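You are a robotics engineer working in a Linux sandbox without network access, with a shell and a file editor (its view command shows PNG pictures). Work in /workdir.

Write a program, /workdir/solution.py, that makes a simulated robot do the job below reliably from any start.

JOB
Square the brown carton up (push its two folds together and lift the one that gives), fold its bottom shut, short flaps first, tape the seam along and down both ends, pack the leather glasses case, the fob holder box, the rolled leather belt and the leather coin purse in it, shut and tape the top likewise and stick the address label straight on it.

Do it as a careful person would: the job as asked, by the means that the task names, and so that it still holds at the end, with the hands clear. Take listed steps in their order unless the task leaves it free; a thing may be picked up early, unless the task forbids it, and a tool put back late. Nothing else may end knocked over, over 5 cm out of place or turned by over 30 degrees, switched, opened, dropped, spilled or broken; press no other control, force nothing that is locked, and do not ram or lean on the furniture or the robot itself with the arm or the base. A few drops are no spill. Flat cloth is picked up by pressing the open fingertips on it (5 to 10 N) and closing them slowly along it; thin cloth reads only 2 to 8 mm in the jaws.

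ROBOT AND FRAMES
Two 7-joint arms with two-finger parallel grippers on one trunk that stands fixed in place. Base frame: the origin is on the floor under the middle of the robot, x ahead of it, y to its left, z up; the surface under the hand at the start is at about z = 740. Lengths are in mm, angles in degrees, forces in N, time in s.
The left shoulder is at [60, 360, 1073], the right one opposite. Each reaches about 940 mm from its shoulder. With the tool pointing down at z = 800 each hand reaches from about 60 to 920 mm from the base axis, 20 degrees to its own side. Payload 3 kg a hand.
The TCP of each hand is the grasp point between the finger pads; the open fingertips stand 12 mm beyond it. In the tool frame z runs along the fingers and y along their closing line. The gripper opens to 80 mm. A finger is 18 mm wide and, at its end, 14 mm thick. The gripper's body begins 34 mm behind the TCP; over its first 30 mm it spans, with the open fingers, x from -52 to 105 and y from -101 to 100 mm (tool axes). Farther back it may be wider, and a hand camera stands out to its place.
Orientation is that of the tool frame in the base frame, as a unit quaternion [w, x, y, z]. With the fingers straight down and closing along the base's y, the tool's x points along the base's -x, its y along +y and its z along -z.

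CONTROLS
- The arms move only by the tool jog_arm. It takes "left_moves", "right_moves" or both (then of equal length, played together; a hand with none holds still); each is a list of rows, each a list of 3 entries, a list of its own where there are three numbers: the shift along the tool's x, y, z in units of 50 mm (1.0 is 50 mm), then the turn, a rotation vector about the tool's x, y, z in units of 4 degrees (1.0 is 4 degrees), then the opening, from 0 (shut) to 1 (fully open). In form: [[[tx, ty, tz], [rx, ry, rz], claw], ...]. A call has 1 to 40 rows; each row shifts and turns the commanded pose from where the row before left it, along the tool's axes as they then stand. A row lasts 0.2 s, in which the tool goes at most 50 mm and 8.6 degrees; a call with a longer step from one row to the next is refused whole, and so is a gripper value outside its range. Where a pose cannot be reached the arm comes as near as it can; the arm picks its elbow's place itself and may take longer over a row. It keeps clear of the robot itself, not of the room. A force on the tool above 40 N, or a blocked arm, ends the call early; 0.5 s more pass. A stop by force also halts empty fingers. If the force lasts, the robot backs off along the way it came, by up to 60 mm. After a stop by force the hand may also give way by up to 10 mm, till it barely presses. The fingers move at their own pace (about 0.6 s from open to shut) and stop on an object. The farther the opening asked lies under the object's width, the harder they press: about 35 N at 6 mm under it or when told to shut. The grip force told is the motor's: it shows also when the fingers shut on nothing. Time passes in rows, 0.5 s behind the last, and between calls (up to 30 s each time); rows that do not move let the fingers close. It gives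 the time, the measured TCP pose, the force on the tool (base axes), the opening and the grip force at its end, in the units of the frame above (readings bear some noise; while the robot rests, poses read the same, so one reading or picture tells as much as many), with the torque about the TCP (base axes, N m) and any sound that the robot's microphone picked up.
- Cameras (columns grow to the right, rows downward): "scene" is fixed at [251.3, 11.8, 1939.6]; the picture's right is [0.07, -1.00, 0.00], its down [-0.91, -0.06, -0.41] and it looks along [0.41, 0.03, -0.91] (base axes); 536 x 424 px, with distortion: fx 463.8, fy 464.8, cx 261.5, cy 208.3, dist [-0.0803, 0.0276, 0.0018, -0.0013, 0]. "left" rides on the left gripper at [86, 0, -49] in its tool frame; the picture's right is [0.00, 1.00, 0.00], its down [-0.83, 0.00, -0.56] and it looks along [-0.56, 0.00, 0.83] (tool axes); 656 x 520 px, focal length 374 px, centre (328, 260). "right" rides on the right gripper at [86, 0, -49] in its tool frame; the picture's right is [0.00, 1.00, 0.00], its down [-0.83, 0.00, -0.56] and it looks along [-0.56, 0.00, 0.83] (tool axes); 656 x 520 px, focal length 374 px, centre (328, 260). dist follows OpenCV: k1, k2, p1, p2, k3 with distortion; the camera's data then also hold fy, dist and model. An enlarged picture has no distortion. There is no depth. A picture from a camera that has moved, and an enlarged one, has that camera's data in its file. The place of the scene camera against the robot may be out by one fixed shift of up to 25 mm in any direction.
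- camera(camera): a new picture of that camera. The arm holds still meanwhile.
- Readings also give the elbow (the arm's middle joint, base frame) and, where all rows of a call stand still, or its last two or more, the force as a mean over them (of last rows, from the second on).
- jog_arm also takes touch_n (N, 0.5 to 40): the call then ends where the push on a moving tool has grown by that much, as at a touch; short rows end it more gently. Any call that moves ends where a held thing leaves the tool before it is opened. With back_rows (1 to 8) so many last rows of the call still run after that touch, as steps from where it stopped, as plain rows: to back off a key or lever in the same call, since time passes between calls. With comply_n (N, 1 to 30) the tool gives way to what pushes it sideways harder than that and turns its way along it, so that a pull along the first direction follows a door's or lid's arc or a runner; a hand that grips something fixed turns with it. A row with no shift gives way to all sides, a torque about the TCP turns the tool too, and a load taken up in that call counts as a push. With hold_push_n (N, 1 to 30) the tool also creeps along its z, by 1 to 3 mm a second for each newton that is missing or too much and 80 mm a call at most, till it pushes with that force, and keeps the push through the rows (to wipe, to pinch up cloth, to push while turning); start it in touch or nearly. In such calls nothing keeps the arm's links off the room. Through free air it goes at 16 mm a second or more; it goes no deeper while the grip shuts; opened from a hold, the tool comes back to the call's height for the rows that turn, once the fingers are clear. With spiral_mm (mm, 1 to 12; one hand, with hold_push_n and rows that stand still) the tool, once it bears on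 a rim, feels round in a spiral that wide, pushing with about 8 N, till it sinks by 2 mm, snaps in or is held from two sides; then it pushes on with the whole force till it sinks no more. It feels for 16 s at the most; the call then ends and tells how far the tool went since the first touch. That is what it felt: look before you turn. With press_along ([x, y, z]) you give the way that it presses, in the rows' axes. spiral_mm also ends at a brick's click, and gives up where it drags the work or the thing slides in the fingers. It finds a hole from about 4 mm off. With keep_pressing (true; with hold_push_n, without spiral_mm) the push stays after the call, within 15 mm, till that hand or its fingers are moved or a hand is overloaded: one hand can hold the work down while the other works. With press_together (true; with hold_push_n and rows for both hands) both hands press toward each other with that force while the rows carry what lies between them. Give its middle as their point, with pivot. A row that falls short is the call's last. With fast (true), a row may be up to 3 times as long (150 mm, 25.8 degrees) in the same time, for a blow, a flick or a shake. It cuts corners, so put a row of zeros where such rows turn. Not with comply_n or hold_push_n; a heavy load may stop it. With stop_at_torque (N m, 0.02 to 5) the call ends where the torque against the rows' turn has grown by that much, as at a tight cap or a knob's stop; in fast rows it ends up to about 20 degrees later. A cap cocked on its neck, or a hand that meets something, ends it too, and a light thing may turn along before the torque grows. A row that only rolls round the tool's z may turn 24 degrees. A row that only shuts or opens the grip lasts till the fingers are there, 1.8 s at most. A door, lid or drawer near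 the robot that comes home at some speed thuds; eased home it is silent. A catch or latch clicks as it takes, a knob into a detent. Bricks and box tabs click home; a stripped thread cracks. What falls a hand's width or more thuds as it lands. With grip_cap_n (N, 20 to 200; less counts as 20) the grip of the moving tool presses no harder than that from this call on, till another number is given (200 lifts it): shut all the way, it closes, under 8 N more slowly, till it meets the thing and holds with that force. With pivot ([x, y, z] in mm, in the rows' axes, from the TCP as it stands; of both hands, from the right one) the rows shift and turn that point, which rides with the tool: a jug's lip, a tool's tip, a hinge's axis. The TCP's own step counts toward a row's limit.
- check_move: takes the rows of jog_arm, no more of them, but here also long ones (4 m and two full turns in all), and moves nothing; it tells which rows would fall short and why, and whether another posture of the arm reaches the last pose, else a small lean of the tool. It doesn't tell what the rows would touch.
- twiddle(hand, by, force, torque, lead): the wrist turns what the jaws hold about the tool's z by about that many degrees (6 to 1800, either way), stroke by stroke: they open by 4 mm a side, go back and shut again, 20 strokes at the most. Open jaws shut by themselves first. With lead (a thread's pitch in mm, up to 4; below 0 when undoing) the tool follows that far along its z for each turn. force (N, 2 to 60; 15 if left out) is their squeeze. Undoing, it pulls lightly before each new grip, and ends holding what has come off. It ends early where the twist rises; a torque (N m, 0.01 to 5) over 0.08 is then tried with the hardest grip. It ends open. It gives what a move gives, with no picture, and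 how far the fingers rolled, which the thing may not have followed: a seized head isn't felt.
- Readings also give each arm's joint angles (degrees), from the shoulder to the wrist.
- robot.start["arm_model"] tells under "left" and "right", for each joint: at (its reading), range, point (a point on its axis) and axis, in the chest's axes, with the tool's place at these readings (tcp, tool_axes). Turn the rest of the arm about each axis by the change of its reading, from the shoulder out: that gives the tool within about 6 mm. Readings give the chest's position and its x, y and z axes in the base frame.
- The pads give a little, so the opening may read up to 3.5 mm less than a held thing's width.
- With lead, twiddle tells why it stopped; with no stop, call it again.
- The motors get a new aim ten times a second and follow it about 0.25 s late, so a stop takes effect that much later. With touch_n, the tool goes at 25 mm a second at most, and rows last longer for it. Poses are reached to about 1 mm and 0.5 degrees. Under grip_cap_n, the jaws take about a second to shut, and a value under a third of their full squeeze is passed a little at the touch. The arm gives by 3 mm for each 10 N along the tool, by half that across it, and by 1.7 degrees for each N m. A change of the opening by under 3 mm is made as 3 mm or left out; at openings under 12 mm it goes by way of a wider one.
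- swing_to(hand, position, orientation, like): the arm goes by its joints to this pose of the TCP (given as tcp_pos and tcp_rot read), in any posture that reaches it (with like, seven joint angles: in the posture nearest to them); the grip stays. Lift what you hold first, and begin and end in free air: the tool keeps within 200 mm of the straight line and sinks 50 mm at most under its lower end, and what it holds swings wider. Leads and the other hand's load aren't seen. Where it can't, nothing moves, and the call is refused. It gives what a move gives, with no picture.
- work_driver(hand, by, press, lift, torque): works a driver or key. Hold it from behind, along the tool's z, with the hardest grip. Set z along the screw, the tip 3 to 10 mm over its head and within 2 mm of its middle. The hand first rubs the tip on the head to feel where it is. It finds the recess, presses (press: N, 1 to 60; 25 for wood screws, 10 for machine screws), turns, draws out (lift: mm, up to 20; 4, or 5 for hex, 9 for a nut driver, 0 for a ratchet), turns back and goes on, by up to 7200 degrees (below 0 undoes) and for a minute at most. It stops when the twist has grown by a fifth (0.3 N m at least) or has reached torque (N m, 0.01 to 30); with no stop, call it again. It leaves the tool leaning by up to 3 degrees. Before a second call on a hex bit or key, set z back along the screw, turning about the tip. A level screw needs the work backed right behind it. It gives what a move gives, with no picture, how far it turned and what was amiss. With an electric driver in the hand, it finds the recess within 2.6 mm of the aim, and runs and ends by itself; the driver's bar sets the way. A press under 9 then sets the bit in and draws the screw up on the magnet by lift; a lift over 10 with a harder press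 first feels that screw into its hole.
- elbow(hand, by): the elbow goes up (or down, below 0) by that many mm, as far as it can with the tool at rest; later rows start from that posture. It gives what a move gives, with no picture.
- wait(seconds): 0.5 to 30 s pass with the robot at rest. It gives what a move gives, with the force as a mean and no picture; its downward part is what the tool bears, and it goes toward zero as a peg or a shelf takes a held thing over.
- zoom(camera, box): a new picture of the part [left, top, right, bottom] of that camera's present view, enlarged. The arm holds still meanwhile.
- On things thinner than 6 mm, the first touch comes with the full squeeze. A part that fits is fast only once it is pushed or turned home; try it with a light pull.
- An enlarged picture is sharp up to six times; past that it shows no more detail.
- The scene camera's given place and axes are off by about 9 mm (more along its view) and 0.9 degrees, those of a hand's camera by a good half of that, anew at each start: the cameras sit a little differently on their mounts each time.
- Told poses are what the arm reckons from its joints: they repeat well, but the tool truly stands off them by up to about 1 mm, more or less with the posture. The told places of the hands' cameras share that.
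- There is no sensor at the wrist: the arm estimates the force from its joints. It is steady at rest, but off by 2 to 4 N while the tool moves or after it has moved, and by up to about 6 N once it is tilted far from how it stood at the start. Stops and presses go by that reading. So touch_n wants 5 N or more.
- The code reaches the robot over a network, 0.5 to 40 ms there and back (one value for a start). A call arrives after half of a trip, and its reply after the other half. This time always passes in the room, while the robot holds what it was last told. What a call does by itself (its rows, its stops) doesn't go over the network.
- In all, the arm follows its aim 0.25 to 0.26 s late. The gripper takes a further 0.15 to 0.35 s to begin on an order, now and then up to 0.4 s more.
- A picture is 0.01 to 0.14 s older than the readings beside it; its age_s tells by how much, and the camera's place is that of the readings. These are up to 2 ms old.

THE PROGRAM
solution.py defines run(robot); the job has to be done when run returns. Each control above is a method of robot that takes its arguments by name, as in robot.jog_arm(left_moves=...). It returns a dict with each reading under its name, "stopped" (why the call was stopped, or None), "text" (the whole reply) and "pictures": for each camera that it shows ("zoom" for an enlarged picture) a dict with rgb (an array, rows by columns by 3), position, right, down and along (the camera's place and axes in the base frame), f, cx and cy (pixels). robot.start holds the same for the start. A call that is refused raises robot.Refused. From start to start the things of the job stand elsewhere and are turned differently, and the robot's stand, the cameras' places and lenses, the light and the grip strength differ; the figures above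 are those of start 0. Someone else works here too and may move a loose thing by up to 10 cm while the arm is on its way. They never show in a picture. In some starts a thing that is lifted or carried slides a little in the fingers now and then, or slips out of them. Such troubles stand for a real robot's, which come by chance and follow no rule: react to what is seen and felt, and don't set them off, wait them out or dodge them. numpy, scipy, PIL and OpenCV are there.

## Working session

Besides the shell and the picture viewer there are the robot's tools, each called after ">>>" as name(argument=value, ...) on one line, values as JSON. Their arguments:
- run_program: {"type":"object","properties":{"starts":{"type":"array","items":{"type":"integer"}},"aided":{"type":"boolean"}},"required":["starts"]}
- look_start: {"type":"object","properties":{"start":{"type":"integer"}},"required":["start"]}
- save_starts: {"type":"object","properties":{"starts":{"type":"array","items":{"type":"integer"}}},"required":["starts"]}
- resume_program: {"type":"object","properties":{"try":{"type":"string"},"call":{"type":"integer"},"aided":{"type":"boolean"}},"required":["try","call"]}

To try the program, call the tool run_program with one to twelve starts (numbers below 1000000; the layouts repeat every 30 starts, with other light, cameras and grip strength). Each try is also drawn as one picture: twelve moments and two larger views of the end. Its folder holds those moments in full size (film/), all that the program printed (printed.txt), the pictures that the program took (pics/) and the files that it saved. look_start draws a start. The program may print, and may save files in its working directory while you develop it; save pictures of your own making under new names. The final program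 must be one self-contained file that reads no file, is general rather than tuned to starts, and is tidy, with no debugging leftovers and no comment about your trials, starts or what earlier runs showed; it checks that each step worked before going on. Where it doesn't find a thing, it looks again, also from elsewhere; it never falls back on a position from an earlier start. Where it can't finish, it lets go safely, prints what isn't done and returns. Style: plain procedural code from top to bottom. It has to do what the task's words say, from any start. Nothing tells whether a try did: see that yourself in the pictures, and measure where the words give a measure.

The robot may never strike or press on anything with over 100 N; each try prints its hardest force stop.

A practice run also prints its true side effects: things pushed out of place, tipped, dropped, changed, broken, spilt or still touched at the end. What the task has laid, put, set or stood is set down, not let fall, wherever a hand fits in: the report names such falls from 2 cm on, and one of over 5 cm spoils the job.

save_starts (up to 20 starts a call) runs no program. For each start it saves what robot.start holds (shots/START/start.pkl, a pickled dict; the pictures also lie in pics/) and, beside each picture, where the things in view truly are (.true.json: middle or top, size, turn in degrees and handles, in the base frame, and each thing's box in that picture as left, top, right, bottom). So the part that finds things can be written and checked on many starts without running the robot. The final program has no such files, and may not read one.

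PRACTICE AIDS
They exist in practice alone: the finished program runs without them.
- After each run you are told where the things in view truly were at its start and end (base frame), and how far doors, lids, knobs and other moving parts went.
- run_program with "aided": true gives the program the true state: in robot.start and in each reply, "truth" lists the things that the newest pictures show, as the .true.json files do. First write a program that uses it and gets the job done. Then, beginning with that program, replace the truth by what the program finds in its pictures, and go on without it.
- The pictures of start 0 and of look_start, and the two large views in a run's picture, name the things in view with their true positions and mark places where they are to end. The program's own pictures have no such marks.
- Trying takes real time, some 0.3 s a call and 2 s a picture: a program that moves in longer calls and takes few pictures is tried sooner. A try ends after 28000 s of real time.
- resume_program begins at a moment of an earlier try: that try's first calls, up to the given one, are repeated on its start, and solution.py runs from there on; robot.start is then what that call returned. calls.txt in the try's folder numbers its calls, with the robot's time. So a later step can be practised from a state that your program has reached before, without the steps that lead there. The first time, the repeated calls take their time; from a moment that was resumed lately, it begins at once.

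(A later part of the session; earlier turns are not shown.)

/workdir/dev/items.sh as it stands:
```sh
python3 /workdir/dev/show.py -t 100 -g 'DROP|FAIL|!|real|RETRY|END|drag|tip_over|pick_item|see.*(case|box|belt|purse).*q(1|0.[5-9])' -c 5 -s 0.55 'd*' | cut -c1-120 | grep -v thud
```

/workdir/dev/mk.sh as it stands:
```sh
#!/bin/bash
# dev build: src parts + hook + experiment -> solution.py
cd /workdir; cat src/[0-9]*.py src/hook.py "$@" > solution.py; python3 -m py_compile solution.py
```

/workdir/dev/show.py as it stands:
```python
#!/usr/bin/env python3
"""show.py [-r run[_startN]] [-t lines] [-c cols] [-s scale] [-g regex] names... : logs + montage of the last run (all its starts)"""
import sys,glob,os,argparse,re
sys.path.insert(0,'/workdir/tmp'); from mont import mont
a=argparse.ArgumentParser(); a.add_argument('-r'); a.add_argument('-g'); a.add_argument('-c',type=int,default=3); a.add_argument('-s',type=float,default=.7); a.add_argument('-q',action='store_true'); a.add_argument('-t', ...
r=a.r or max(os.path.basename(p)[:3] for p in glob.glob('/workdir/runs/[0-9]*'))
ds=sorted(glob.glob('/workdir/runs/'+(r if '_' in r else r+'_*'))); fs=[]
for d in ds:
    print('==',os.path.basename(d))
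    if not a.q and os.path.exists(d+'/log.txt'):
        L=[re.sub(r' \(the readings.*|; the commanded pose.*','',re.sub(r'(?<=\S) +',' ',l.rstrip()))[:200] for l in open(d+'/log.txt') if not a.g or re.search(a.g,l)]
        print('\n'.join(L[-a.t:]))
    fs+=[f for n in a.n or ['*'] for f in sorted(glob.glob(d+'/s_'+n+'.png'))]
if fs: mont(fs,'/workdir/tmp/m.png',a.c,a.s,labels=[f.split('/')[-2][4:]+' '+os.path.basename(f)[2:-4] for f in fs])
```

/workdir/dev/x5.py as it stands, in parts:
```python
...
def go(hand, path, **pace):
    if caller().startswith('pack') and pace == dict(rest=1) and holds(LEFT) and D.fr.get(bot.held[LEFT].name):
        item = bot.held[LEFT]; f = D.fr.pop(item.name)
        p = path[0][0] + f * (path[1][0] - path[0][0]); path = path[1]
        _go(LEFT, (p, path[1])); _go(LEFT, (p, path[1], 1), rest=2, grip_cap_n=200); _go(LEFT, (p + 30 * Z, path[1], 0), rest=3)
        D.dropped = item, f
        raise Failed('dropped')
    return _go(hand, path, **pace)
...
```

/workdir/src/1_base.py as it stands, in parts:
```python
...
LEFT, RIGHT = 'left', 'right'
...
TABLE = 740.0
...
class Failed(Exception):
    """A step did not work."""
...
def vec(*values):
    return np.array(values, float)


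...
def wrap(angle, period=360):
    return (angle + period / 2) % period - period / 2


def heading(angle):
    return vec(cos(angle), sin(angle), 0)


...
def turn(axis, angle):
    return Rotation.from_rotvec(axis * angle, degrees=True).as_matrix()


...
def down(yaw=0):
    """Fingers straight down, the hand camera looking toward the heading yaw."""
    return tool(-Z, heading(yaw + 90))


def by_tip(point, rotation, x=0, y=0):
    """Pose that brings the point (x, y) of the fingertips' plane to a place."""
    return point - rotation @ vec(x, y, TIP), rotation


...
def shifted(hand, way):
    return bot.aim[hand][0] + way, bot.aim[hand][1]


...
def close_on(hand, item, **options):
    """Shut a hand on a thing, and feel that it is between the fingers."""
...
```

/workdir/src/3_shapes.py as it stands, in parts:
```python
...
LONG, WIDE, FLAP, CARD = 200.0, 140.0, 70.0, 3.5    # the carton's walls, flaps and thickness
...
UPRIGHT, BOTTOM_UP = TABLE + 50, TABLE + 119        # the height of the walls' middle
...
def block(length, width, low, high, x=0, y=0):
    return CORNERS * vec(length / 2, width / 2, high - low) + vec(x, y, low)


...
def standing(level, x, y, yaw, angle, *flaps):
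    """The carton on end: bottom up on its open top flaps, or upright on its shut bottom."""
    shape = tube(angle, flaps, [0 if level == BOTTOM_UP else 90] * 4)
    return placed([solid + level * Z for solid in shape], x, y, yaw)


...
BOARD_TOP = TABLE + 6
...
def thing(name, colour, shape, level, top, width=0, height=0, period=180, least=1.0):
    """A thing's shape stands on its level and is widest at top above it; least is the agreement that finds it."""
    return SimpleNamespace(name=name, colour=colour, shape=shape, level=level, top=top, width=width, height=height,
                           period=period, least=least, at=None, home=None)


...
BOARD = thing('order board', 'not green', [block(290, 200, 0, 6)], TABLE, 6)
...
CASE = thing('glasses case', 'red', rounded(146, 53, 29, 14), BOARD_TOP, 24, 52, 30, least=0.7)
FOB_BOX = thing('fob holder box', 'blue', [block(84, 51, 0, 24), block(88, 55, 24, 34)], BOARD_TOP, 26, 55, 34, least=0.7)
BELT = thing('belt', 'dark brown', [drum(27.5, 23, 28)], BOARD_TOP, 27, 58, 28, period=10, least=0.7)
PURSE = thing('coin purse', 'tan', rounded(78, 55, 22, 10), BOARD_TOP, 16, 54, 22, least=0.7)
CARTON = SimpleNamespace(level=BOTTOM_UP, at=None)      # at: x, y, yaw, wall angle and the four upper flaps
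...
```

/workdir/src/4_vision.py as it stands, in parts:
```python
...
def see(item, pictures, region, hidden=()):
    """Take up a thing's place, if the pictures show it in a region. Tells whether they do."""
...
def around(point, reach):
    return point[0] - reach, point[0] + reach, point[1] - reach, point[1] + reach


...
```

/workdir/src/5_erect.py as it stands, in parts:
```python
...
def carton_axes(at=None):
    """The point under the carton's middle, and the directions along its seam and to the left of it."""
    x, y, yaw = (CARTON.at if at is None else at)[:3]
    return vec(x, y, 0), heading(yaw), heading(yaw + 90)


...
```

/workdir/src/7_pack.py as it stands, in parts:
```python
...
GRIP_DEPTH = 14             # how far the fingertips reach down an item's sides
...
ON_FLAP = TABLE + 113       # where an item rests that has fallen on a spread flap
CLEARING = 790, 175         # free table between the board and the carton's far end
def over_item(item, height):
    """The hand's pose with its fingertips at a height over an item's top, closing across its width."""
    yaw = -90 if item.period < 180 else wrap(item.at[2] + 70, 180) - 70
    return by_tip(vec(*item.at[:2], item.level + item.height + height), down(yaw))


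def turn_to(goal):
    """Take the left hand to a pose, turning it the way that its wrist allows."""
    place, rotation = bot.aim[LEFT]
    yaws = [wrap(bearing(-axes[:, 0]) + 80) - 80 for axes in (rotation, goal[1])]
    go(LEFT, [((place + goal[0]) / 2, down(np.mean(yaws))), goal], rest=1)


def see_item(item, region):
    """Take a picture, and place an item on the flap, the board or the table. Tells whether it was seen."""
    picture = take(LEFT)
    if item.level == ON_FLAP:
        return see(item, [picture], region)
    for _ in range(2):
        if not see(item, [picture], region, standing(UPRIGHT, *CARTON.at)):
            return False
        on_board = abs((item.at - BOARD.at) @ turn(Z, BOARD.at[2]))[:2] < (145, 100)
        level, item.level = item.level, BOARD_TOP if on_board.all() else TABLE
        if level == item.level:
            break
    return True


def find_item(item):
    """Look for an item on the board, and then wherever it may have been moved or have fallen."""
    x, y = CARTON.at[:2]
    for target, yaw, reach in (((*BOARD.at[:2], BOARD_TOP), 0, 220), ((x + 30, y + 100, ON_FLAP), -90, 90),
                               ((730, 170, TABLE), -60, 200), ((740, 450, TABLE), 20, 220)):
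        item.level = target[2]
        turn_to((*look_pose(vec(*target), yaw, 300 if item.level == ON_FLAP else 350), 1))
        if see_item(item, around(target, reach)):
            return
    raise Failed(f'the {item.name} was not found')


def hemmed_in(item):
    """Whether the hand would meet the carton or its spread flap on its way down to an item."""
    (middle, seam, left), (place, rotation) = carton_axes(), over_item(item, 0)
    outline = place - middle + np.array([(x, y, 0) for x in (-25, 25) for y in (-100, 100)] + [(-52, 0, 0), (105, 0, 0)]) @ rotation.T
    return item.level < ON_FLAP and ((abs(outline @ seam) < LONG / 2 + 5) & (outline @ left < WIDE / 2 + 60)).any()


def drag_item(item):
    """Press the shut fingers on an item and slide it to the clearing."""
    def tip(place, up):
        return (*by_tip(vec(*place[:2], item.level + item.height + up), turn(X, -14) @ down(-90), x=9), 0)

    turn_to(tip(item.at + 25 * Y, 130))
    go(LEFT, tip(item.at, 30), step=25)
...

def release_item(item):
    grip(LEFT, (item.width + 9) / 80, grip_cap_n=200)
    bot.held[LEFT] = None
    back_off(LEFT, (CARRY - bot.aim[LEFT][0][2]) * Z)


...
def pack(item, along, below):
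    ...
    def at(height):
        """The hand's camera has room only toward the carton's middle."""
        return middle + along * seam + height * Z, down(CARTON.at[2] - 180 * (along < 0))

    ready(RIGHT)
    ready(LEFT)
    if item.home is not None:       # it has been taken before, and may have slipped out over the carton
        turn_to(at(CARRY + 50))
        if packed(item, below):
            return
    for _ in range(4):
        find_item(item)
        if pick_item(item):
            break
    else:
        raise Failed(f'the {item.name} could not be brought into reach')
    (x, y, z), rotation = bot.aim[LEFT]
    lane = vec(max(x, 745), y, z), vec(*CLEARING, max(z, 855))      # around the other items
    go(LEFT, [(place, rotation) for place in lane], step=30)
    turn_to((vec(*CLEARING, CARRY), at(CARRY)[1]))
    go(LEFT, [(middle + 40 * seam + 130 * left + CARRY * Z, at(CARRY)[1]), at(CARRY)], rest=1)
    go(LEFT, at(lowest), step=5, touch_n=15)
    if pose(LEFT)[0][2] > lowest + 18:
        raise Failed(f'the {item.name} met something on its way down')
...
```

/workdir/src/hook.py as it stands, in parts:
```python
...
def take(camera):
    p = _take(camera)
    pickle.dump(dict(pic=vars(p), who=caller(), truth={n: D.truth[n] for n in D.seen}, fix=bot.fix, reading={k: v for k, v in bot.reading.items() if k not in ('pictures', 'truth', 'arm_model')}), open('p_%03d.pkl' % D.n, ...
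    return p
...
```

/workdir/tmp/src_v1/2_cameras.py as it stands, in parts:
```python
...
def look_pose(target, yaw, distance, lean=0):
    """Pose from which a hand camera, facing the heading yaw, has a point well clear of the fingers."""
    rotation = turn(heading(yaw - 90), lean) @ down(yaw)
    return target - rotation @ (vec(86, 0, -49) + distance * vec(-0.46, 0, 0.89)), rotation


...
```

```bash
cd /workdir && dev/items.sh
```

```text
== 113_start9
  see 4 glasses case [836.7 332.9 -87.9] q1.6 err [0.7 0.9 0.1]
  see 6 glasses case [836.9 332.9 -87.7] q1.8 err [0.9 0.9 0.3]
  see 8 glasses case [836.7 333.9 -87.6] q1.7 err [0.7 1.9 0.4]
RETRY 16 While trying to pack the glasses case: dropped
DROP glasses case -0.4 -> [705.0, 148.0, 755.0] 177.0 0
  see 35 glasses case [702.9 152. -3.5] q1.5 err [-2.1 4. -0.5]
  see 35 glasses case [705.4 148.3 -3.7] q1.6 err [ 0.4 0.3 -0.7]
38 drag_item:1297 l (706 142 784) e(1 -0 4) F(-2 -2 9) o0
  see 41 glasses case [785.2 178. -4. ] q1.5 err [-2.8 3. -1. ]
  see 41 glasses case [788.4 175.1 -4. ] q1.6 err [ 0.4 0.1 -1. ]
  see 43 glasses case [788.7 176. -3.3] q1.7 err [ 0.7 1. -0.3]
  see 45 glasses case [787.9 175.7 -3.7] q1.8 err [-0.1 0.7 -0.7]
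  see 55 glasses case [644.5 -34.5 -0. ] q1.7 err [-0.5 0.5 -0. ]
  see 59 fob holder box [743.5 323.9 -80.1] q1.4 err [1.5 0.9 0.9]
  see 61 fob holder box [742.2 324.1 -80.8] q1.7 err [0.2 1.1 0.2]
  see 63 fob holder box [741.9 325.2 -80.4] q1.6 err [-0.1 2.2 0.6]
RETRY 71 While trying to pack the fob holder box: dropped
DROP fob holder box -0.15 -> [706.0, 230.0, 773.0] -171.0 87
  see 89 fob holder box [711.6 226.1 -5.3] q0.7 err [ 5.6 -3.9 -14.3]
RETRY 91 While trying to pack the fob holder box: the fob holder box was lost from sight
  see 107 fob holder box [711.7 226.3 -5.9] q0.7 err [ 5.7 -3.7 -14.9]
  see 109 fob holder box [709.7 225.8 13.1] q0.5 err [ 3.7 -4.2 4.1]
RETRY 109 While trying to pack the fob holder box: the fob holder box was lost from sight
  see 125 fob holder box [711.6 226. -5.2] q0.7 err [ 5.6 -4. -14.2]
  see 127 fob holder box [710.2 224. 10.1] q0.6 err [ 4.2 -6. 1.1]
RETRY 127 While trying to pack the fob holder box: the fob holder box was lost from sight
  see 143 fob holder box [712.2 225.9 -6.1] q0.7 err [ 6.2 -4.1 -15.1]
RETRY 145 While trying to pack the fob holder box: the fob holder box was lost from sight
  see 161 fob holder box [711.7 226. -6.7] q0.7 err [ 5.7 -4. -15.7]
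  see 163 fob holder box [712.2 223.6 7.9] q0.5 err [ 6.2 -6.4 -1.1]
RETRY 163 While trying to pack the fob holder box: the fob holder box was lost from sight
  see 179 fob holder box [712.1 226. -5.4] q0.7 err [ 6.1 -4. -14.4]
RETRY 181 While trying to pack the fob holder box: the fob holder box was lost from sight
  see 197 fob holder box [711.9 225.8 -5.9] q0.7 err [ 5.9 -4.2 -14.9]
RETRY 199 While trying to pack the fob holder box: the fob holder box was lost from sight
END glasses case [645.0, -36.0, 762.0] 0.0 0
END fob holder box [706.0, 230.0, 773.0] -171.0 87
END belt [642.0, 364.0, 760.0] 125.0 0
END coin purse [654.0, 269.0, 757.0] 4.0 0
real s 292 robot s 862 calls 202
```

View /workdir/tmp/m.png

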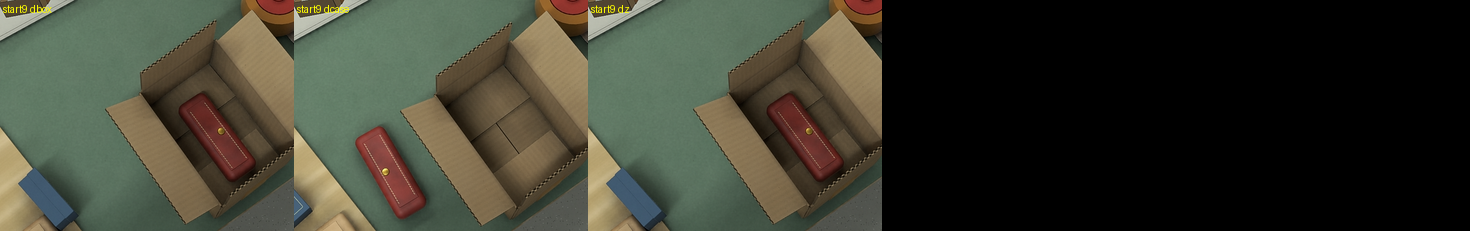

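```bash
cd /workdir && python3 - <<'E'
p='src/7_pack.py'; s=open(p).read()
a=s.index('def see_item'); b=s.index('def release_item')
s=s[:a]+'''def see_item(item, region):
    """Take a picture, and place an item on the flap, the board or the table. Gives the shape that was seen, if any."""
    pictures, carton = [take(LEFT)], standing(UPRIGHT, *CARTON.at)
    if item.level == ON_FLAP:
        return item if see(item, pictures, region) else None
    if not see(item, pictures, region, carton):
        return BOX_ON_SIDE if item is FOB_BOX and see(BOX_ON_SIDE, pictures, region, carton) else None
    on_board = abs((item.at - BOARD.at) @ turn(Z, BOARD.at[2]))[:2] < (145, 100)
    level, item.level = item.level, BOARD_TOP if on_board.all() else TABLE
    return item if level == item.level or see(item, pictures, region, carton) else None


def find_item(item):
    """Look for an item on the board, and then wherever it may have been moved or have fallen."""
    x, y = CARTON.at[:2]
    for target, yaw, distance in (((*BOARD.at[:2], BOARD_TOP), 0, 350), ((x + 20, y + 100, ON_FLAP), -90, 170),
                                  ((720, 170, TABLE), -70, 320), ((740, 450, TABLE), 20, 350)):
        item.level = target[2]
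        turn_to((*look_pose(vec(*target), yaw, max(distance, 270)), 1))
        if seen := see_item(item, around(target, 0.6 * distance)):
            return seen
    raise Failed(f'the {item.name} was not found')


def hemmed_in(item):
    """Whether the hand would meet the carton or its spread flap on its way down to an item."""
    (middle, seam, left), (place, rotation) = carton_axes(), over_item(item, 0)
    corners = [(x, y, 0) for x in (-25, 25) for y in (-100, 100)] + [(-52, 0, 0), (105, 0, 0)]
    outline = place - middle + corners @ rotation.T
    return item.level < ON_FLAP and ((abs(outline @ seam) < LONG / 2 + 5) & (outline @ left < WIDE / 2 + 60)).any()


def nudge(item, start, end, up):
    """Draw the shut fingertips from one place to another, so high above an item's top, the hand clear of the carton."""
    def tip(place, lift):
        return (*by_tip(vec(*place[:2], item.level + item.height + lift), turn(X, -14) @ down(-90), x=9), 0)

    turn_to(tip(start + 25 * Y, 130))
    go(LEFT, tip(start, 30), step=25)
    go(LEFT, tip(start, up), step=3, touch_n=15)
    go(LEFT, [tip(end, up), tip(end, 60)], step=10)


def pick_item(item):
    """Find an item, follow it while the hand comes down, and lift it. Gives False where it had to be moved first."""
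    seen = find_item(item)
    for height in 90, 20, 20, 20:
        if seen is BOX_ON_SIDE:
            across = heading(wrap(seen.at[2] + 135, 180) - 45)
            nudge(seen, seen.at - 45 * across, seen.at + 15 * across, -12)
            return False
        if hemmed_in(item):
            nudge(item, item.at, CLEARING, -4)
            return False
        aimed = item.at
        turn_to(over_item(item, height))
        if not (seen := see_item(item, around(aimed, 110))):
            raise Failed(f'the {item.name} was lost from sight')
        if seen is item and height == 20 and np.linalg.norm((item.at - aimed)[:2]) < 4:
            break
    go(LEFT, over_item(item, -GRIP_DEPTH - 12 * (item.level == ON_FLAP)), step=6, touch_n=10)
    close_on(LEFT, item, grip_cap_n=22)
    go(LEFT, shifted(LEFT, 50 * Z), step=10, rest=1)
    return True


'''+s[b:]
s=s.replace('''    for _ in range(4):
        find_item(item)
        if pick_item(item):
            break
    else:
        raise''','''    if not any(pick_item(item) for _ in range(4)):
        raise''')
open(p,'w').write(s)
p='src/3_shapes.py'; s=open(p).read()
s=s.replace("BOARD_TOP, 26, 55, 34, least=0.7)\n","BOARD_TOP, 26, 55, 34)\nBOX_ON_SIDE = thing('fob holder box', 'blue', [block(88, 34, 0, 55)], BOARD_TOP - 3, 45, 34, 55)\n")
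open(p,'w').write(s)
E
python3 --version; sed -i 's/drag|tip_over|/nudge|/' dev/items.sh; echo 107_start9 205 0.3 -0.15 -0.1 0.15 > tmp/arg; dev/mk.sh dev/x5.py
```

```text
Python 3.13.15
```

>>> resume_program(try="107_start9", call=205, aided=true)

```text
start 9: the program ran to its end; ended at 858 s after 205 calls; force stops 0; side effects: none; picture: runs/114_start9/film.png
truly, at the start (base frame, mm): brown carton middle [715.0, 66.0, 742.0], turned -105.0 degrees; leather glasses case middle [836.0, 332.0, 761.0], turned -88.0 degrees; brown carton inside top [674.0, 77.0, 813.0], turned -105.0 degrees; fob holder box middle [742.0, 323.0, 763.0], turned -81.0 degrees; rolled leather belt middle [642.0, 364.0, 760.0], turned 125.0 degrees; leather coin purse middle [655.0, 265.0, 757.0], turned 3.0 degrees; address label middle [791.0, -431.0, 815.0], turned -99.0 degrees; brown carton right bottom flap middle [593.0, -77.0, 744.0], turned to -0.0 degrees (shut 90.0, open 0.0); brown carton back bottom flap middle [597.0, -47.0, 751.0], turned to 0.0 degrees (shut 90.0, open 0.0); brown carton right wall middle [670.0, -98.0, 744.0], turned to 2.0 degrees (shut 90.0, open 0.0); brown carton back wall middle [678.0, -69.0, 751.0], turned to 178.0 degrees (shut 90.0, open 0.0); brown carton right top flap middle [747.0, -119.0, 744.0], turned to -0.0 degrees (shut 90.0, open 0.0); red tape gun middle [739.0, -262.0, 769.0], turned 3.0 degrees; brown carton back top flap middle [759.0, -91.0, 751.0], turned to 0.0 degrees (shut 90.0, open 0.0); brown carton front bottom flap middle [634.0, 88.0, 742.0], turned to 0.0 degrees (shut 90.0, open 0.0); brown carton left bottom flap middle [645.0, 116.0, 748.0], turned to 0.0 degrees (shut 90.0,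 open 0.0)
truly, at the end (base frame, mm): 
truly, parts that move: brown carton right bottom flap turns from 90 (shut) to 0 (open) degrees: -0 at the start, -0 to 89.9 on the way, 89.9 at the end; brown carton back bottom flap turns from 90 (shut) to 0 (open) degrees: 0 at the start, 0 to 90.2 on the way, 90.2 at the end; brown carton right wall turns from 90 (shut) to 0 (open) degrees: 2 at the start, 2 to 87.2 on the way, 87.2 at the end; brown carton back wall turns from 90 (shut) to 0 (open) degrees: 178 at the start, 92.8 to 178 on the way, 92.8 at the end; brown carton right top flap turns from 90 (shut) to 0 (open) degrees: -0 at the start, -0 to 0.6 on the way, 0.6 at the end; brown carton back top flap turns from 90 (shut) to 0 (open) degrees: 0 at the start, -61.4 to 0 on the way, -59.8 at the end; brown carton front bottom flap turns from 90 (shut) to 0 (open) degrees: 0 at the start, 0 to 90.2 on the way, 90.2 at the end; brown carton left bottom flap turns from 90 (shut) to 0 (open) degrees: 0 at the start, 0 to 89.9 on the way, 89.9 at the end
While trying to pack the glasses case: dropped
While trying to pack the fob holder box: dropped
While trying to pack the fob holder box: the fob holder box met something on its way down
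While trying to pack the fob holder box: the fob holder box met something on its way down
While trying to pack the fob holder box: the arm found no way to a pose
While trying to pack the fob holder box: the arm found no way to a pose
While trying to pack the fob holder box: the arm found no way to a pose
While trying to pack the fob holder box: the arm found no way to a pose
While trying to pack the fob holder box: the arm found no way to a pose
```

```bash
cd /workdir && dev/items.sh
```

```text
== 114_start9
  see 4 glasses case [836.8 332.8 -87.9] q1.6 err [0.8 0.8 0.1]
  see 6 glasses case [837.3 333.1 -87.8] q1.8 err [1.3 1.1 0.2]
  see 8 glasses case [836.6 333.9 -87.7] q1.8 err [0.6 1.9 0.3]
RETRY 16 While trying to pack the glasses case: dropped
DROP glasses case 0.3 -> [644.0, -26.0, 804.0] -90.0 42
  see 33 glasses case [632.1 -12.2 -77.7] q1.0 err [-11.9 13.8 12.3]
  see 37 fob holder box [743.6 324.7 -80.1] q1.4 err [1.6 1.7 0.9]
  see 39 fob holder box [742.3 324.2 -80.9] q1.7 err [0.3 1.2 0.1]
  see 41 fob holder box [742.3 324.8 -80.6] q1.7 err [0.3 1.8 0.4]
RETRY 49 While trying to pack the fob holder box: dropped
DROP fob holder box -0.15 -> [719.0, 187.0, 757.0] -173.0 180
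  see 67 fob holder box [715.5 192. 6.8] q1.6 err [-3.5 5. -0.2]
  see 67 fob holder box [717.7 189. 6.5] q1.8 err [-1.3 2. -0.5]
  ! 70 ["stopped in row 12 (left hand): touch
70 nudge:1296 l (718 184 788) e(0 0 0) F(-1 -0 1) o0
  see 73 fob holder box [779.7 179.1 6.3] q1.6 err [-5.3 5.1 -0.7]
  see 73 fob holder box [784. 176.1 6.5] q1.7 err [-1. 2.1 -0.5]
  see 75 fob holder box [783.5 174.7 6.8] q1.6 err [-1.5 0.7 -0.2]
  see 77 fob holder box [783.3 175.3 7.3] q1.4 err [-1.7 1.3 0.3]
  ! 84 ["stopped in row 23 (left hand): touch
RETRY 84 While trying to pack the fob holder box: the fob holder box met something on its way down
  ! 92 ["stopped in row 12 (left hand): touch
  see 105 fob holder box [787. 179.2 -1. ] q1.6 err [-5. 5.2 -1. ]
  see 105 fob holder box [791.2 176.4 -1.2] q1.7 err [-0.8 2.4 -1.2]
  see 107 fob holder box [790.5 174.8 -0.5] q1.6 err [-1.5 0.8 -0.5]
  see 109 fob holder box [789.9 175.4 -0. ] q1.5 err [-2.1 1.4 -0. ]
  ! 116 ["stopped in row 23 (left hand): touch
RETRY 116 While trying to pack the fob holder box: the fob holder box met something on its way down
  ! 124 ["stopped in row 12 (left hand): touch
  ! 134 swings:218 swing_to was refused: it found no way there; nothing moved
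  ! 136 swings:218 swing_to was refused: it found no way there; nothing moved
  ! 138 swings:218 swing_to was refused: it found no way there; nothing moved
RETRY 138 While trying to pack the fob holder box: the arm found no way to a pose
  ! 150 swings:218 swing_to was refused: it found no way there; nothing moved
  ! 152 swings:218 swing_to was refused: it found no way there; nothing moved
  ! 154 swings:218 swing_to was refused: it found no way there; nothing moved
RETRY 154 While trying to pack the fob holder box: the arm found no way to a pose
  ! 166 swings:218 swing_to was refused: it found no way there; nothing moved
  ! 168 swings:218 swing_to was refused: it found no way there; nothing moved
  ! 170 swings:218 swing_to was refused: it found no way there; nothing moved
RETRY 170 While trying to pack the fob holder box: the arm found no way to a pose
  ! 182 swings:218 swing_to was refused: it found no way there; nothing moved
  ! 184 swings:218 swing_to was refused: it found no way there; nothing moved
  ! 186 swings:218 swing_to was refused: it found no way there; nothing moved
RETRY 186 While trying to pack the fob holder box: the arm found no way to a pose
  ! 198 swings:218 swing_to was refused: it found no way there; nothing moved
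  ! 200 swings:218 swing_to was refused: it found no way there; nothing moved
  ! 202 swings:218 swing_to was refused: it found no way there; nothing moved
RETRY 202 While trying to pack the fob holder box: the arm found no way to a pose
END glasses case [645.0, 34.0, 804.0] -94.0 43
END fob holder box [602.0, -3.0, 829.0] -3.0 179
END belt [642.0, 364.0, 760.0] 125.0 0
END coin purse [653.0, 270.0, 757.0] 9.0 0
real s 343 robot s 858 calls 205
```

View /workdir/tmp/m.png

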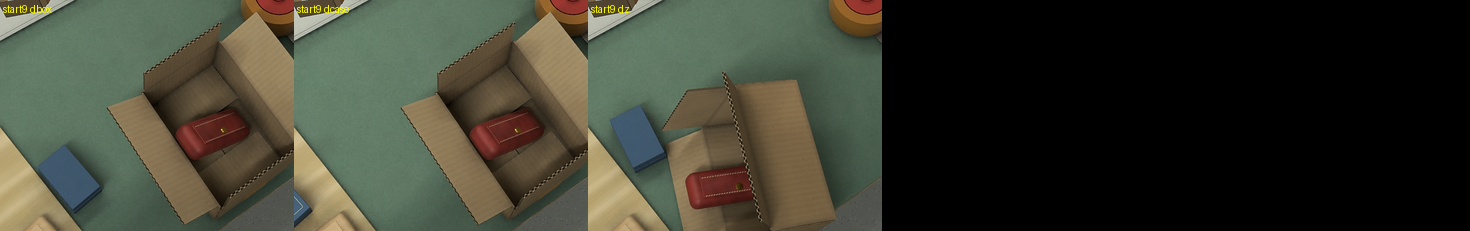

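```bash
cd /workdir; ls; wc -l src/*.py; cat dev/x5.py; cat dev/mk.sh; cat tmp/arg
```

```text
__pycache__
dev
pics
runs
shots
solution.py
src
start0
tmp
  275 src/1_base.py
  102 src/2_cameras.py
  101 src/3_shapes.py
  143 src/4_vision.py
  237 src/5_erect.py
  197 src/6a_flaps.py
  179 src/6b_tape.py
  143 src/7_pack.py
   92 src/8_label.py
   56 src/9_job.py
  196 src/hook.py
 1721 total
# drop each item once on the way from the clearing to the carton; tmp/arg: run call fractions...
_go = go
def go(hand, path, **pace):
    if caller().startswith('pack') and pace == dict(rest=1) and holds(LEFT) and D.fr.get(bot.held[LEFT].name):
        item = bot.held[LEFT]; f = D.fr.pop(item.name)
        p = path[0][0] + f * (path[1][0] - path[0][0]); path = path[1]
        _go(LEFT, (p, path[1])); _go(LEFT, (p, path[1], 1), rest=2, grip_cap_n=200); _go(LEFT, (p + 30 * Z, path[1], 0), rest=3)
        D.dropped = item, f
        raise Failed('dropped')
    return _go(hand, path, **pace)
_find_standing2 = find_standing
def find_standing(*a):
    _find_standing2(*a)
    if getattr(D, 'dropped', None):
        item, f = D.dropped; D.dropped = None; ready(LEFT); peek('d' + item.name.split()[-1], c=(700, 50, 800), rad=170)
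        t = D.truth[TN[item.name]]; log('DROP', item.name, f, '->', t['centre'], t.get('yaw'), t.get('tilt'))
def main():
    a = open('/workdir/tmp/arg').read().split(); restore(a[0], int(a[1])); D.fr = {st[2].name: float(f) for st, f in zip(STEPS[6:10], a[2:])}
    steps(6, 6 + len(a[2:])); ready(LEFT); peek('dz', c=(700, 50, 800), rad=170)
    for it in CASE, FOB_BOX, BELT, PURSE:
        t = D.truth.get(TN[it.name]); log('END', it.name, t['centre'], t.get('yaw'), t.get('tilt'))
#!/bin/bash
# dev build: src parts + hook + experiment -> solution.py
cd /workdir; cat src/[0-9]*.py src/hook.py "$@" > solution.py; python3 -m py_compile solution.py
107_start9 205 0.3 -0.15 -0.1 0.15
```

```bash
cd /workdir; cat src/1_base.py src/7_pack.py src/9_job.py
```

```text
"""Erects a flat carton, packs it, tapes it shut and labels it.

Lengths are in mm and angles in degrees, all in the base frame. A pose is a pair
(position, rotation matrix); a waypoint may add the gripper's opening as a third entry.
"""
from contextlib import suppress
from itertools import combinations, cycle
from types import SimpleNamespace

import cv2
import numpy as np
from scipy.optimize import least_squares, minimize
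from scipy.spatial.transform import Rotation

LEFT, RIGHT = 'left', 'right'
SIDE = {LEFT: 1, RIGHT: -1}
X, Y, Z = np.eye(3)
TABLE = 740.0
CLEAR = 1060.0              # hands at this height pass over everything
REACH = 745.0               # from a shoulder, at that height
TIP = 12.0                  # fingertips beyond the TCP

bot = SimpleNamespace(robot=None, reading=None, aim={}, claw={}, held={}, fix={}, green={}, heard='')


class Failed(Exception):
    """A step did not work."""


# ---------------------------------------------------------------- geometry

def vec(*values):
    return np.array(values, float)


def unit(v):
    return v / np.linalg.norm(v, axis=-1, keepdims=True)


def sin(angle):
    return np.sin(np.radians(angle))


def cos(angle):
    return np.cos(np.radians(angle))


def wrap(angle, period=360):
    return (angle + period / 2) % period - period / 2


def heading(angle):
    return vec(cos(angle), sin(angle), 0)


def bearing(v):
    return np.degrees(np.arctan2(v[1], v[0]))


def turn(axis, angle):
    return Rotation.from_rotvec(axis * angle, degrees=True).as_matrix()


def turn_between(a, b):
    """Rotation vector from orientation a to b, in a's axes."""
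    return Rotation.from_matrix(a.T @ b).as_rotvec(degrees=True)


def tool(along, closing):
    """Orientation with the fingers pointing along one way and closing along another."""
    z = unit(along)
    y = unit(closing - z * (closing @ z))
    return np.column_stack([np.cross(y, z), y, z])


def down(yaw=0):
    """Fingers straight down, the hand camera looking toward the heading yaw."""
    return tool(-Z, heading(yaw + 90))


def by_tip(point, rotation, x=0, y=0):
    """Pose that brings the point (x, y) of the fingertips' plane to a place."""
    return point - rotation @ vec(x, y, TIP), rotation


# ---------------------------------------------------------------- motion

def command(name, **arguments):
    try:
        reply = getattr(bot.robot, name)(**arguments)
    except bot.robot.Refused as refusal:
        raise Failed(f'{name} was refused: {refusal}')
    if 'left_tcp_pos' in reply:
        bot.reading = reply
    bot.heard += ''.join(line for line in reply['text'].splitlines() if 'heard' in line)
    return reply


def pose(hand):
    w, x, y, z = bot.reading[hand + '_tcp_rot']
    return vec(*bot.reading[hand + '_tcp_pos']), Rotation.from_quat([x, y, z, w]).as_matrix()


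def force(hand):
    return vec(*bot.reading[hand + '_wrist_force'])


def opening(hand):
    return bot.reading[hand + '_opening']


def lag(hand):
    """How far something holds a hand off its aim; the arm gives by a millimetre for 2 to 3 N."""
    return pose(hand)[0] - bot.aim[hand][0]


def plan_rows(paths, step, sweep):
    """Rows that take each hand through its waypoints in step, and where each hand ends."""
    now = {hand: (*bot.aim[hand], bot.claw[hand]) for hand in paths}
    rows = {hand: [] for hand in paths}
    for k in range(max(map(len, paths.values()))):
        legs = {}
        for hand, path in paths.items():
            place, rotation, claw = now[hand]
            goal = path[min(k, len(path) - 1)]
            now[hand] = goal[0], goal[1], goal[2] if len(goal) > 2 else claw
            legs[hand] = goal[0] - place, rotation, turn_between(rotation, goal[1])
        count = int(np.ceil(max(max(np.linalg.norm(way) / step, np.linalg.norm(spin) / sweep, 0.5)
                                for way, _, spin in legs.values())))
        for hand, (way, rotation, spin) in legs.items():
            for i in range(count):
                axes = rotation @ turn(spin, i / count)
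                rows[hand].append([list(axes.T @ way / count / 50), list(spin / count / 4),
                                   float(now[hand][2])])
    return rows, now


def move(left=None, right=None, step=45, sweep=8, rest=0, **options):
    """Take the hands through a waypoint, or a list of them, at step mm and sweep degrees a row.

    Gives False where a touch that was asked for (touch_n) ended the way early."""
    paths = {hand: path if isinstance(path, list) else [path]
             for hand, path in ((LEFT, left), (RIGHT, right)) if path is not None}
    rows, ends = plan_rows(paths, step, sweep)
    for hand in paths:
        rows[hand] += [[[0, 0, 0], [0, 0, 0], float(ends[hand][2])]] * rest
        bot.claw[hand] = ends[hand][2]
    for first in range(0, max(map(len, rows.values())), 40):
        reply = command('jog_arm', **{hand + '_moves': rows[hand][first:first + 40] for hand in paths}, **options)
        if reply['stopped'] or 'out of reach' in reply['text']:
            for hand in paths:
                bot.aim[hand] = pose(hand)
            if 'as much as was asked' in (reply['stopped'] or ''):
                return False
            raise Failed(reply['stopped'] or 'a pose was out of reach')
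    for hand in paths:
        bot.aim[hand] = ends[hand][:2]
    return True


def in_step(moments):
    """Each hand's list of waypoints from a series of moments that name both hands."""
    moments = list(moments)
    return {hand: [moment[hand] for moment in moments] for hand in moments[0]}


def go(hand, path, **pace):
    return move(**{hand: path}, **pace)


def hears(sound, hand, path, **pace):
    """Move a hand, and tell whether a sound came with it."""
    bot.heard = ''
    go(hand, path, **pace)
    return sound in bot.heard


def shifted(hand, way):
    return bot.aim[hand][0] + way, bot.aim[hand][1]


def back_off(hand, way):
    """Leave a touch, and take up the hand's aim from where it then rests."""
    go(hand, shifted(hand, way), step=15, rest=1)
    bot.aim[hand] = pose(hand)


def grip(hand, claw, **options):
    go(hand, (*bot.aim[hand], claw), rest=2, **options)


def holds(hand):
    """Whether a hand still has the thing that it took."""
    item = bot.held[hand]
    return item is not None and bot.claw[hand] == 0 and 0.5 * item.width - 1 < opening(hand) < item.width + 8


def close_on(hand, item, **options):
    """Shut a hand on a thing, and feel that it is between the fingers."""
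    grip(hand, 0, **options)
    bot.held[hand] = item
    if not holds(hand):
        bot.held[hand] = None
        grip(hand, 1)
        raise Failed(f'the {item.name} was missed')
    if item.home is None:
        item.home = item.at


def pinches_card(hand):
    return 1 < opening(hand) < 8


def swings(hand, goal, joints):
    """Go through free air to a pose, in the posture nearest to some joint angles. Tells whether a way was found."""
    x, y, z, w = Rotation.from_matrix(goal[1]).as_quat().tolist()
    try:
        reply = command('swing_to', hand=hand, position=goal[0].tolist(), orientation=[w, x, y, z],
                        like=[float(angle) for angle in joints])
    except Failed:
        return False
    bot.aim[hand] = pose(hand) if reply['stopped'] else goal[:2]
    if reply['stopped']:
        raise Failed(reply['stopped'])
    return True


def ready(hand, yaw=0):
    """Swing a hand to its own side, fingers down, in the plain elbow-up posture."""
    side = SIDE[hand]
    goal, joints = (vec(480, side * 420, 1050), down(yaw)), [0, -10, 0, 135, 0, 55, side * yaw]
    for shift in 0 * Z, 50 * Z, 80 * X:
        if swings(hand, goal, joints):
            return
        place, rotation = bot.aim[hand]
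        with suppress(Failed):
            go(hand, (place + shift, tool(-Z, np.cross(-Z, rotation[:, 0]) + rotation[:, 1])))
    raise Failed('the arm found no way back to its side')


def swing(hand, goal, joints):
    """Swing a hand to a pose, if need be by way of its own side."""
    for yaw in 0, SIDE[hand] * joints[6], None:
        if swings(hand, goal, joints):
            return
        if yaw is not None:
            ready(hand, yaw)
    raise Failed('the arm found no way to a pose')


def way_out(hand, height=CLEAR):
    """Waypoints up to a height and over to the hand's own side, where it opens unless it holds something."""
    (x, y, z), rotation = bot.aim[hand]
    z, side = max(z, height), SIDE[hand]
    x = min(x, 60 + np.sqrt(max(REACH ** 2 - (y - side * 360) ** 2, 400 ** 2)))
    return [(vec(x, y, z), rotation), (vec(min(x, 660), side * max(side * y, 240), z), rotation, 1 - holds(hand))]


def withdraw():
    move(way_out(LEFT), way_out(RIGHT))


def retreat():
    """Let go of any flap, and draw the hands out of the work one by one, wherever they are in it."""
    for hand in filter(pinches_card, SIDE):
        grip(hand, 0.3)
    for hand in SIDE:
        place, rotation = bot.aim[hand]
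        with suppress(Failed):
            if place[2] < 1100:
                back_off(hand, 40 * (Z if holds(hand) else -rotation[:, 2]))
        with suppress(Failed):
            go(hand, way_out(hand, CLEAR + 90 * holds(hand)), step=30)


# ---------------------------------------------------------------- packing

GRIP_DEPTH = 14             # how far the fingertips reach down an item's sides
FLOOR = TABLE + 2 * CARD    # inside the carton
CARRY = 945                 # the TCP's height at which a held item clears the spread flaps
ON_FLAP = TABLE + 113       # where an item rests that has fallen on a spread flap
CLEARING = 790, 175         # free table between the board and the carton's far end


def over_item(item, height):
    """The hand's pose with its fingertips at a height over an item's top, closing across its width."""
    yaw = -90 if item.period < 180 else wrap(item.at[2] + 70, 180) - 70
    return by_tip(vec(*item.at[:2], item.level + item.height + height), down(yaw))


def turn_to(goal):
    """Take the left hand to a pose, turning it the way that its wrist allows."""
    place, rotation = bot.aim[LEFT]
    yaws = [wrap(bearing(-axes[:, 0]) + 80) - 80 for axes in (rotation, goal[1])]
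    go(LEFT, [((place + goal[0]) / 2, down(np.mean(yaws))), goal], rest=1)


def see_item(item, region):
    """Take a picture, and place an item on the flap, the board or the table. Gives the shape that was seen, if any."""
    pictures, carton = [take(LEFT)], standing(UPRIGHT, *CARTON.at)
    if item.level == ON_FLAP:
        return item if see(item, pictures, region) else None
    if not see(item, pictures, region, carton):
        return BOX_ON_SIDE if item is FOB_BOX and see(BOX_ON_SIDE, pictures, region, carton) else None
    on_board = abs((item.at - BOARD.at) @ turn(Z, BOARD.at[2]))[:2] < (145, 100)
    level, item.level = item.level, BOARD_TOP if on_board.all() else TABLE
    return item if level == item.level or see(item, pictures, region, carton) else None


def find_item(item):
    """Look for an item on the board, and then wherever it may have been moved or have fallen."""
    x, y = CARTON.at[:2]
    for target, yaw, distance in (((*BOARD.at[:2], BOARD_TOP), 0, 350), ((x + 20, y + 100, ON_FLAP), -90, 170),
                                  ((720, 170, TABLE), -70, 320), ((740, 450, TABLE), 20, 350)):
        item.level = target[2]
        turn_to((*look_pose(vec(*target), yaw, max(distance, 270)), 1))
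        if seen := see_item(item, around(target, 0.6 * distance)):
            return seen
    raise Failed(f'the {item.name} was not found')


def hemmed_in(item):
    """Whether the hand would meet the carton or its spread flap on its way down to an item."""
    (middle, seam, left), (place, rotation) = carton_axes(), over_item(item, 0)
    corners = [(x, y, 0) for x in (-25, 25) for y in (-100, 100)] + [(-52, 0, 0), (105, 0, 0)]
    outline = place - middle + corners @ rotation.T
    return item.level < ON_FLAP and ((abs(outline @ seam) < LONG / 2 + 5) & (outline @ left < WIDE / 2 + 60)).any()


def nudge(item, start, end, up):
    """Draw the shut fingertips from one place to another, so high above an item's top, the hand clear of the carton."""
    def tip(place, lift):
        return (*by_tip(vec(*place[:2], item.level + item.height + lift), turn(X, -14) @ down(-90), x=9), 0)

    turn_to(tip(start + 25 * Y, 130))
    go(LEFT, tip(start, 30), step=25)
    go(LEFT, tip(start, up), step=3, touch_n=15)
    go(LEFT, [tip(end, up), tip(end, 60)], step=10)


def pick_item(item):
    """Find an item, follow it while the hand comes down, and lift it. Gives False where it had to be moved first."""
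    seen = find_item(item)
    for height in 90, 20, 20, 20:
        if seen is BOX_ON_SIDE:
            across = heading(wrap(seen.at[2] + 135, 180) - 45)
            nudge(seen, seen.at - 45 * across, seen.at + 15 * across, -12)
            return False
        if hemmed_in(item):
            nudge(item, item.at, CLEARING, -4)
            return False
        aimed = item.at
        turn_to(over_item(item, height))
        if not (seen := see_item(item, around(aimed, 110))):
            raise Failed(f'the {item.name} was lost from sight')
        if seen is item and height == 20 and np.linalg.norm((item.at - aimed)[:2]) < 4:
            break
    go(LEFT, over_item(item, -GRIP_DEPTH - 12 * (item.level == ON_FLAP)), step=6, touch_n=10)
    close_on(LEFT, item, grip_cap_n=22)
    go(LEFT, shifted(LEFT, 50 * Z), step=10, rest=1)
    return True


def release_item(item):
    grip(LEFT, (item.width + 9) / 80, grip_cap_n=200)
    bot.held[LEFT] = None
    back_off(LEFT, (CARRY - bot.aim[LEFT][0][2]) * Z)


def put_item_back(item):
    """Set the held item down on the free table."""
    item.at, item.level = vec(*CLEARING, 0), TABLE
    turn_to((vec(*CLEARING, CARRY), down()))
    go(LEFT, over_item(item, 40))
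    go(LEFT, over_item(item, -GRIP_DEPTH - 4), step=5, touch_n=8)
    release_item(item)


def packed(item, below):
    """Look down from over the carton whether an item lies in it, on a layer so thick or on its floor."""
    (x, y), picture = CARTON.at[:2], take(LEFT)
    for layer in below, 0:
        item.level = FLOOR + layer
        if see(item, [picture], (x - 80, x + 80, y - 50, y + 50)):
            return True
    return False


def pack(item, along, below):
    """Put an item into the carton, so far along the seam and on a layer so thick, as far down as the hand fits."""
    middle, seam, left = carton_axes()
    lowest = max(FLOOR + below + item.height - GRIP_DEPTH + TIP, 805)

    def at(height):
        """The hand's camera has room only toward the carton's middle."""
        return middle + along * seam + height * Z, down(CARTON.at[2] - 180 * (along < 0))

    ready(RIGHT)
    ready(LEFT)
    if item.home is not None:       # it has been taken before, and may have slipped out over the carton
        turn_to(at(CARRY + 50))
        if packed(item, below):
            return
    if not any(pick_item(item) for _ in range(4)):
        raise Failed(f'the {item.name} could not be brought into reach')
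    (x, y, z), rotation = bot.aim[LEFT]
    lane = vec(max(x, 745), y, z), vec(*CLEARING, max(z, 855))      # around the other items
    go(LEFT, [(place, rotation) for place in lane], step=30)
    turn_to((vec(*CLEARING, CARRY), at(CARRY)[1]))
    go(LEFT, [(middle + 40 * seam + 130 * left + CARRY * Z, at(CARRY)[1]), at(CARRY)], rest=1)
    go(LEFT, at(lowest), step=5, touch_n=15)
    if pose(LEFT)[0][2] > lowest + 18:
        raise Failed(f'the {item.name} met something on its way down')
    release_item(item)
    if not packed(item, below):
        raise Failed(f'the {item.name} was not seen in the carton')


# ---------------------------------------------------------------- the job

TRIES = 8
STEPS = [
    ('look over the table', survey),
    ('open the carton and stand it on end', erect_carton),
    ('square the carton up', square_carton),
    ('fold the bottom shut', shut_end),
    ('tape the bottom', tape_end),
    ('turn the carton over', turn_over),
    ('pack the glasses case', pack, CASE, -7, 0),
    ('pack the fob holder box', pack, FOB_BOX, -45, CASE.height),
    ('pack the belt', pack, BELT, 38, CASE.height),
    ('pack the coin purse', pack, PURSE, 42, CASE.height + BELT.height),
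    ('fold the top shut', shut_end),
    ('tape the top', tape_end),
    ('peel the label', peel_label),
    ('stick the label on', stick_label),
]


def clear_hands():
    """After a mishap, draw the hands back and lay down the item or the gun that they took."""
    retreat()
    if holds(LEFT):
        put_item_back(bot.held[LEFT])
    if bot.held[RIGHT] is GUN:
        put_gun_back()


def persist(name, step, *arguments):
    """Do a step; after a mishap, clear the hands, see how the carton stands and do it again. Tells whether it is done."""
    for attempt in range(TRIES):
        try:
            if attempt:
                clear_hands()
                if CARTON.at is not None:
                    find_standing()
            step(*arguments)
            return True
        except Failed as trouble:
            print(f'While trying to {name}: {trouble}')
    return False


def run(robot):
    bot.robot, bot.reading = robot, robot.start
    for hand in SIDE:
        bot.aim[hand], bot.claw[hand], bot.held[hand], bot.fix[hand] = pose(hand), 1, None, np.zeros(6)
    undone = list(STEPS)
    while undone and persist(*undone[0]):
        undone.pop(0)
    with suppress(Failed):
        clear_hands()
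        withdraw()
    print('Not done: ' + '; '.join(name for name, *_ in undone) if undone else 'The carton is packed, taped and labelled.')
```

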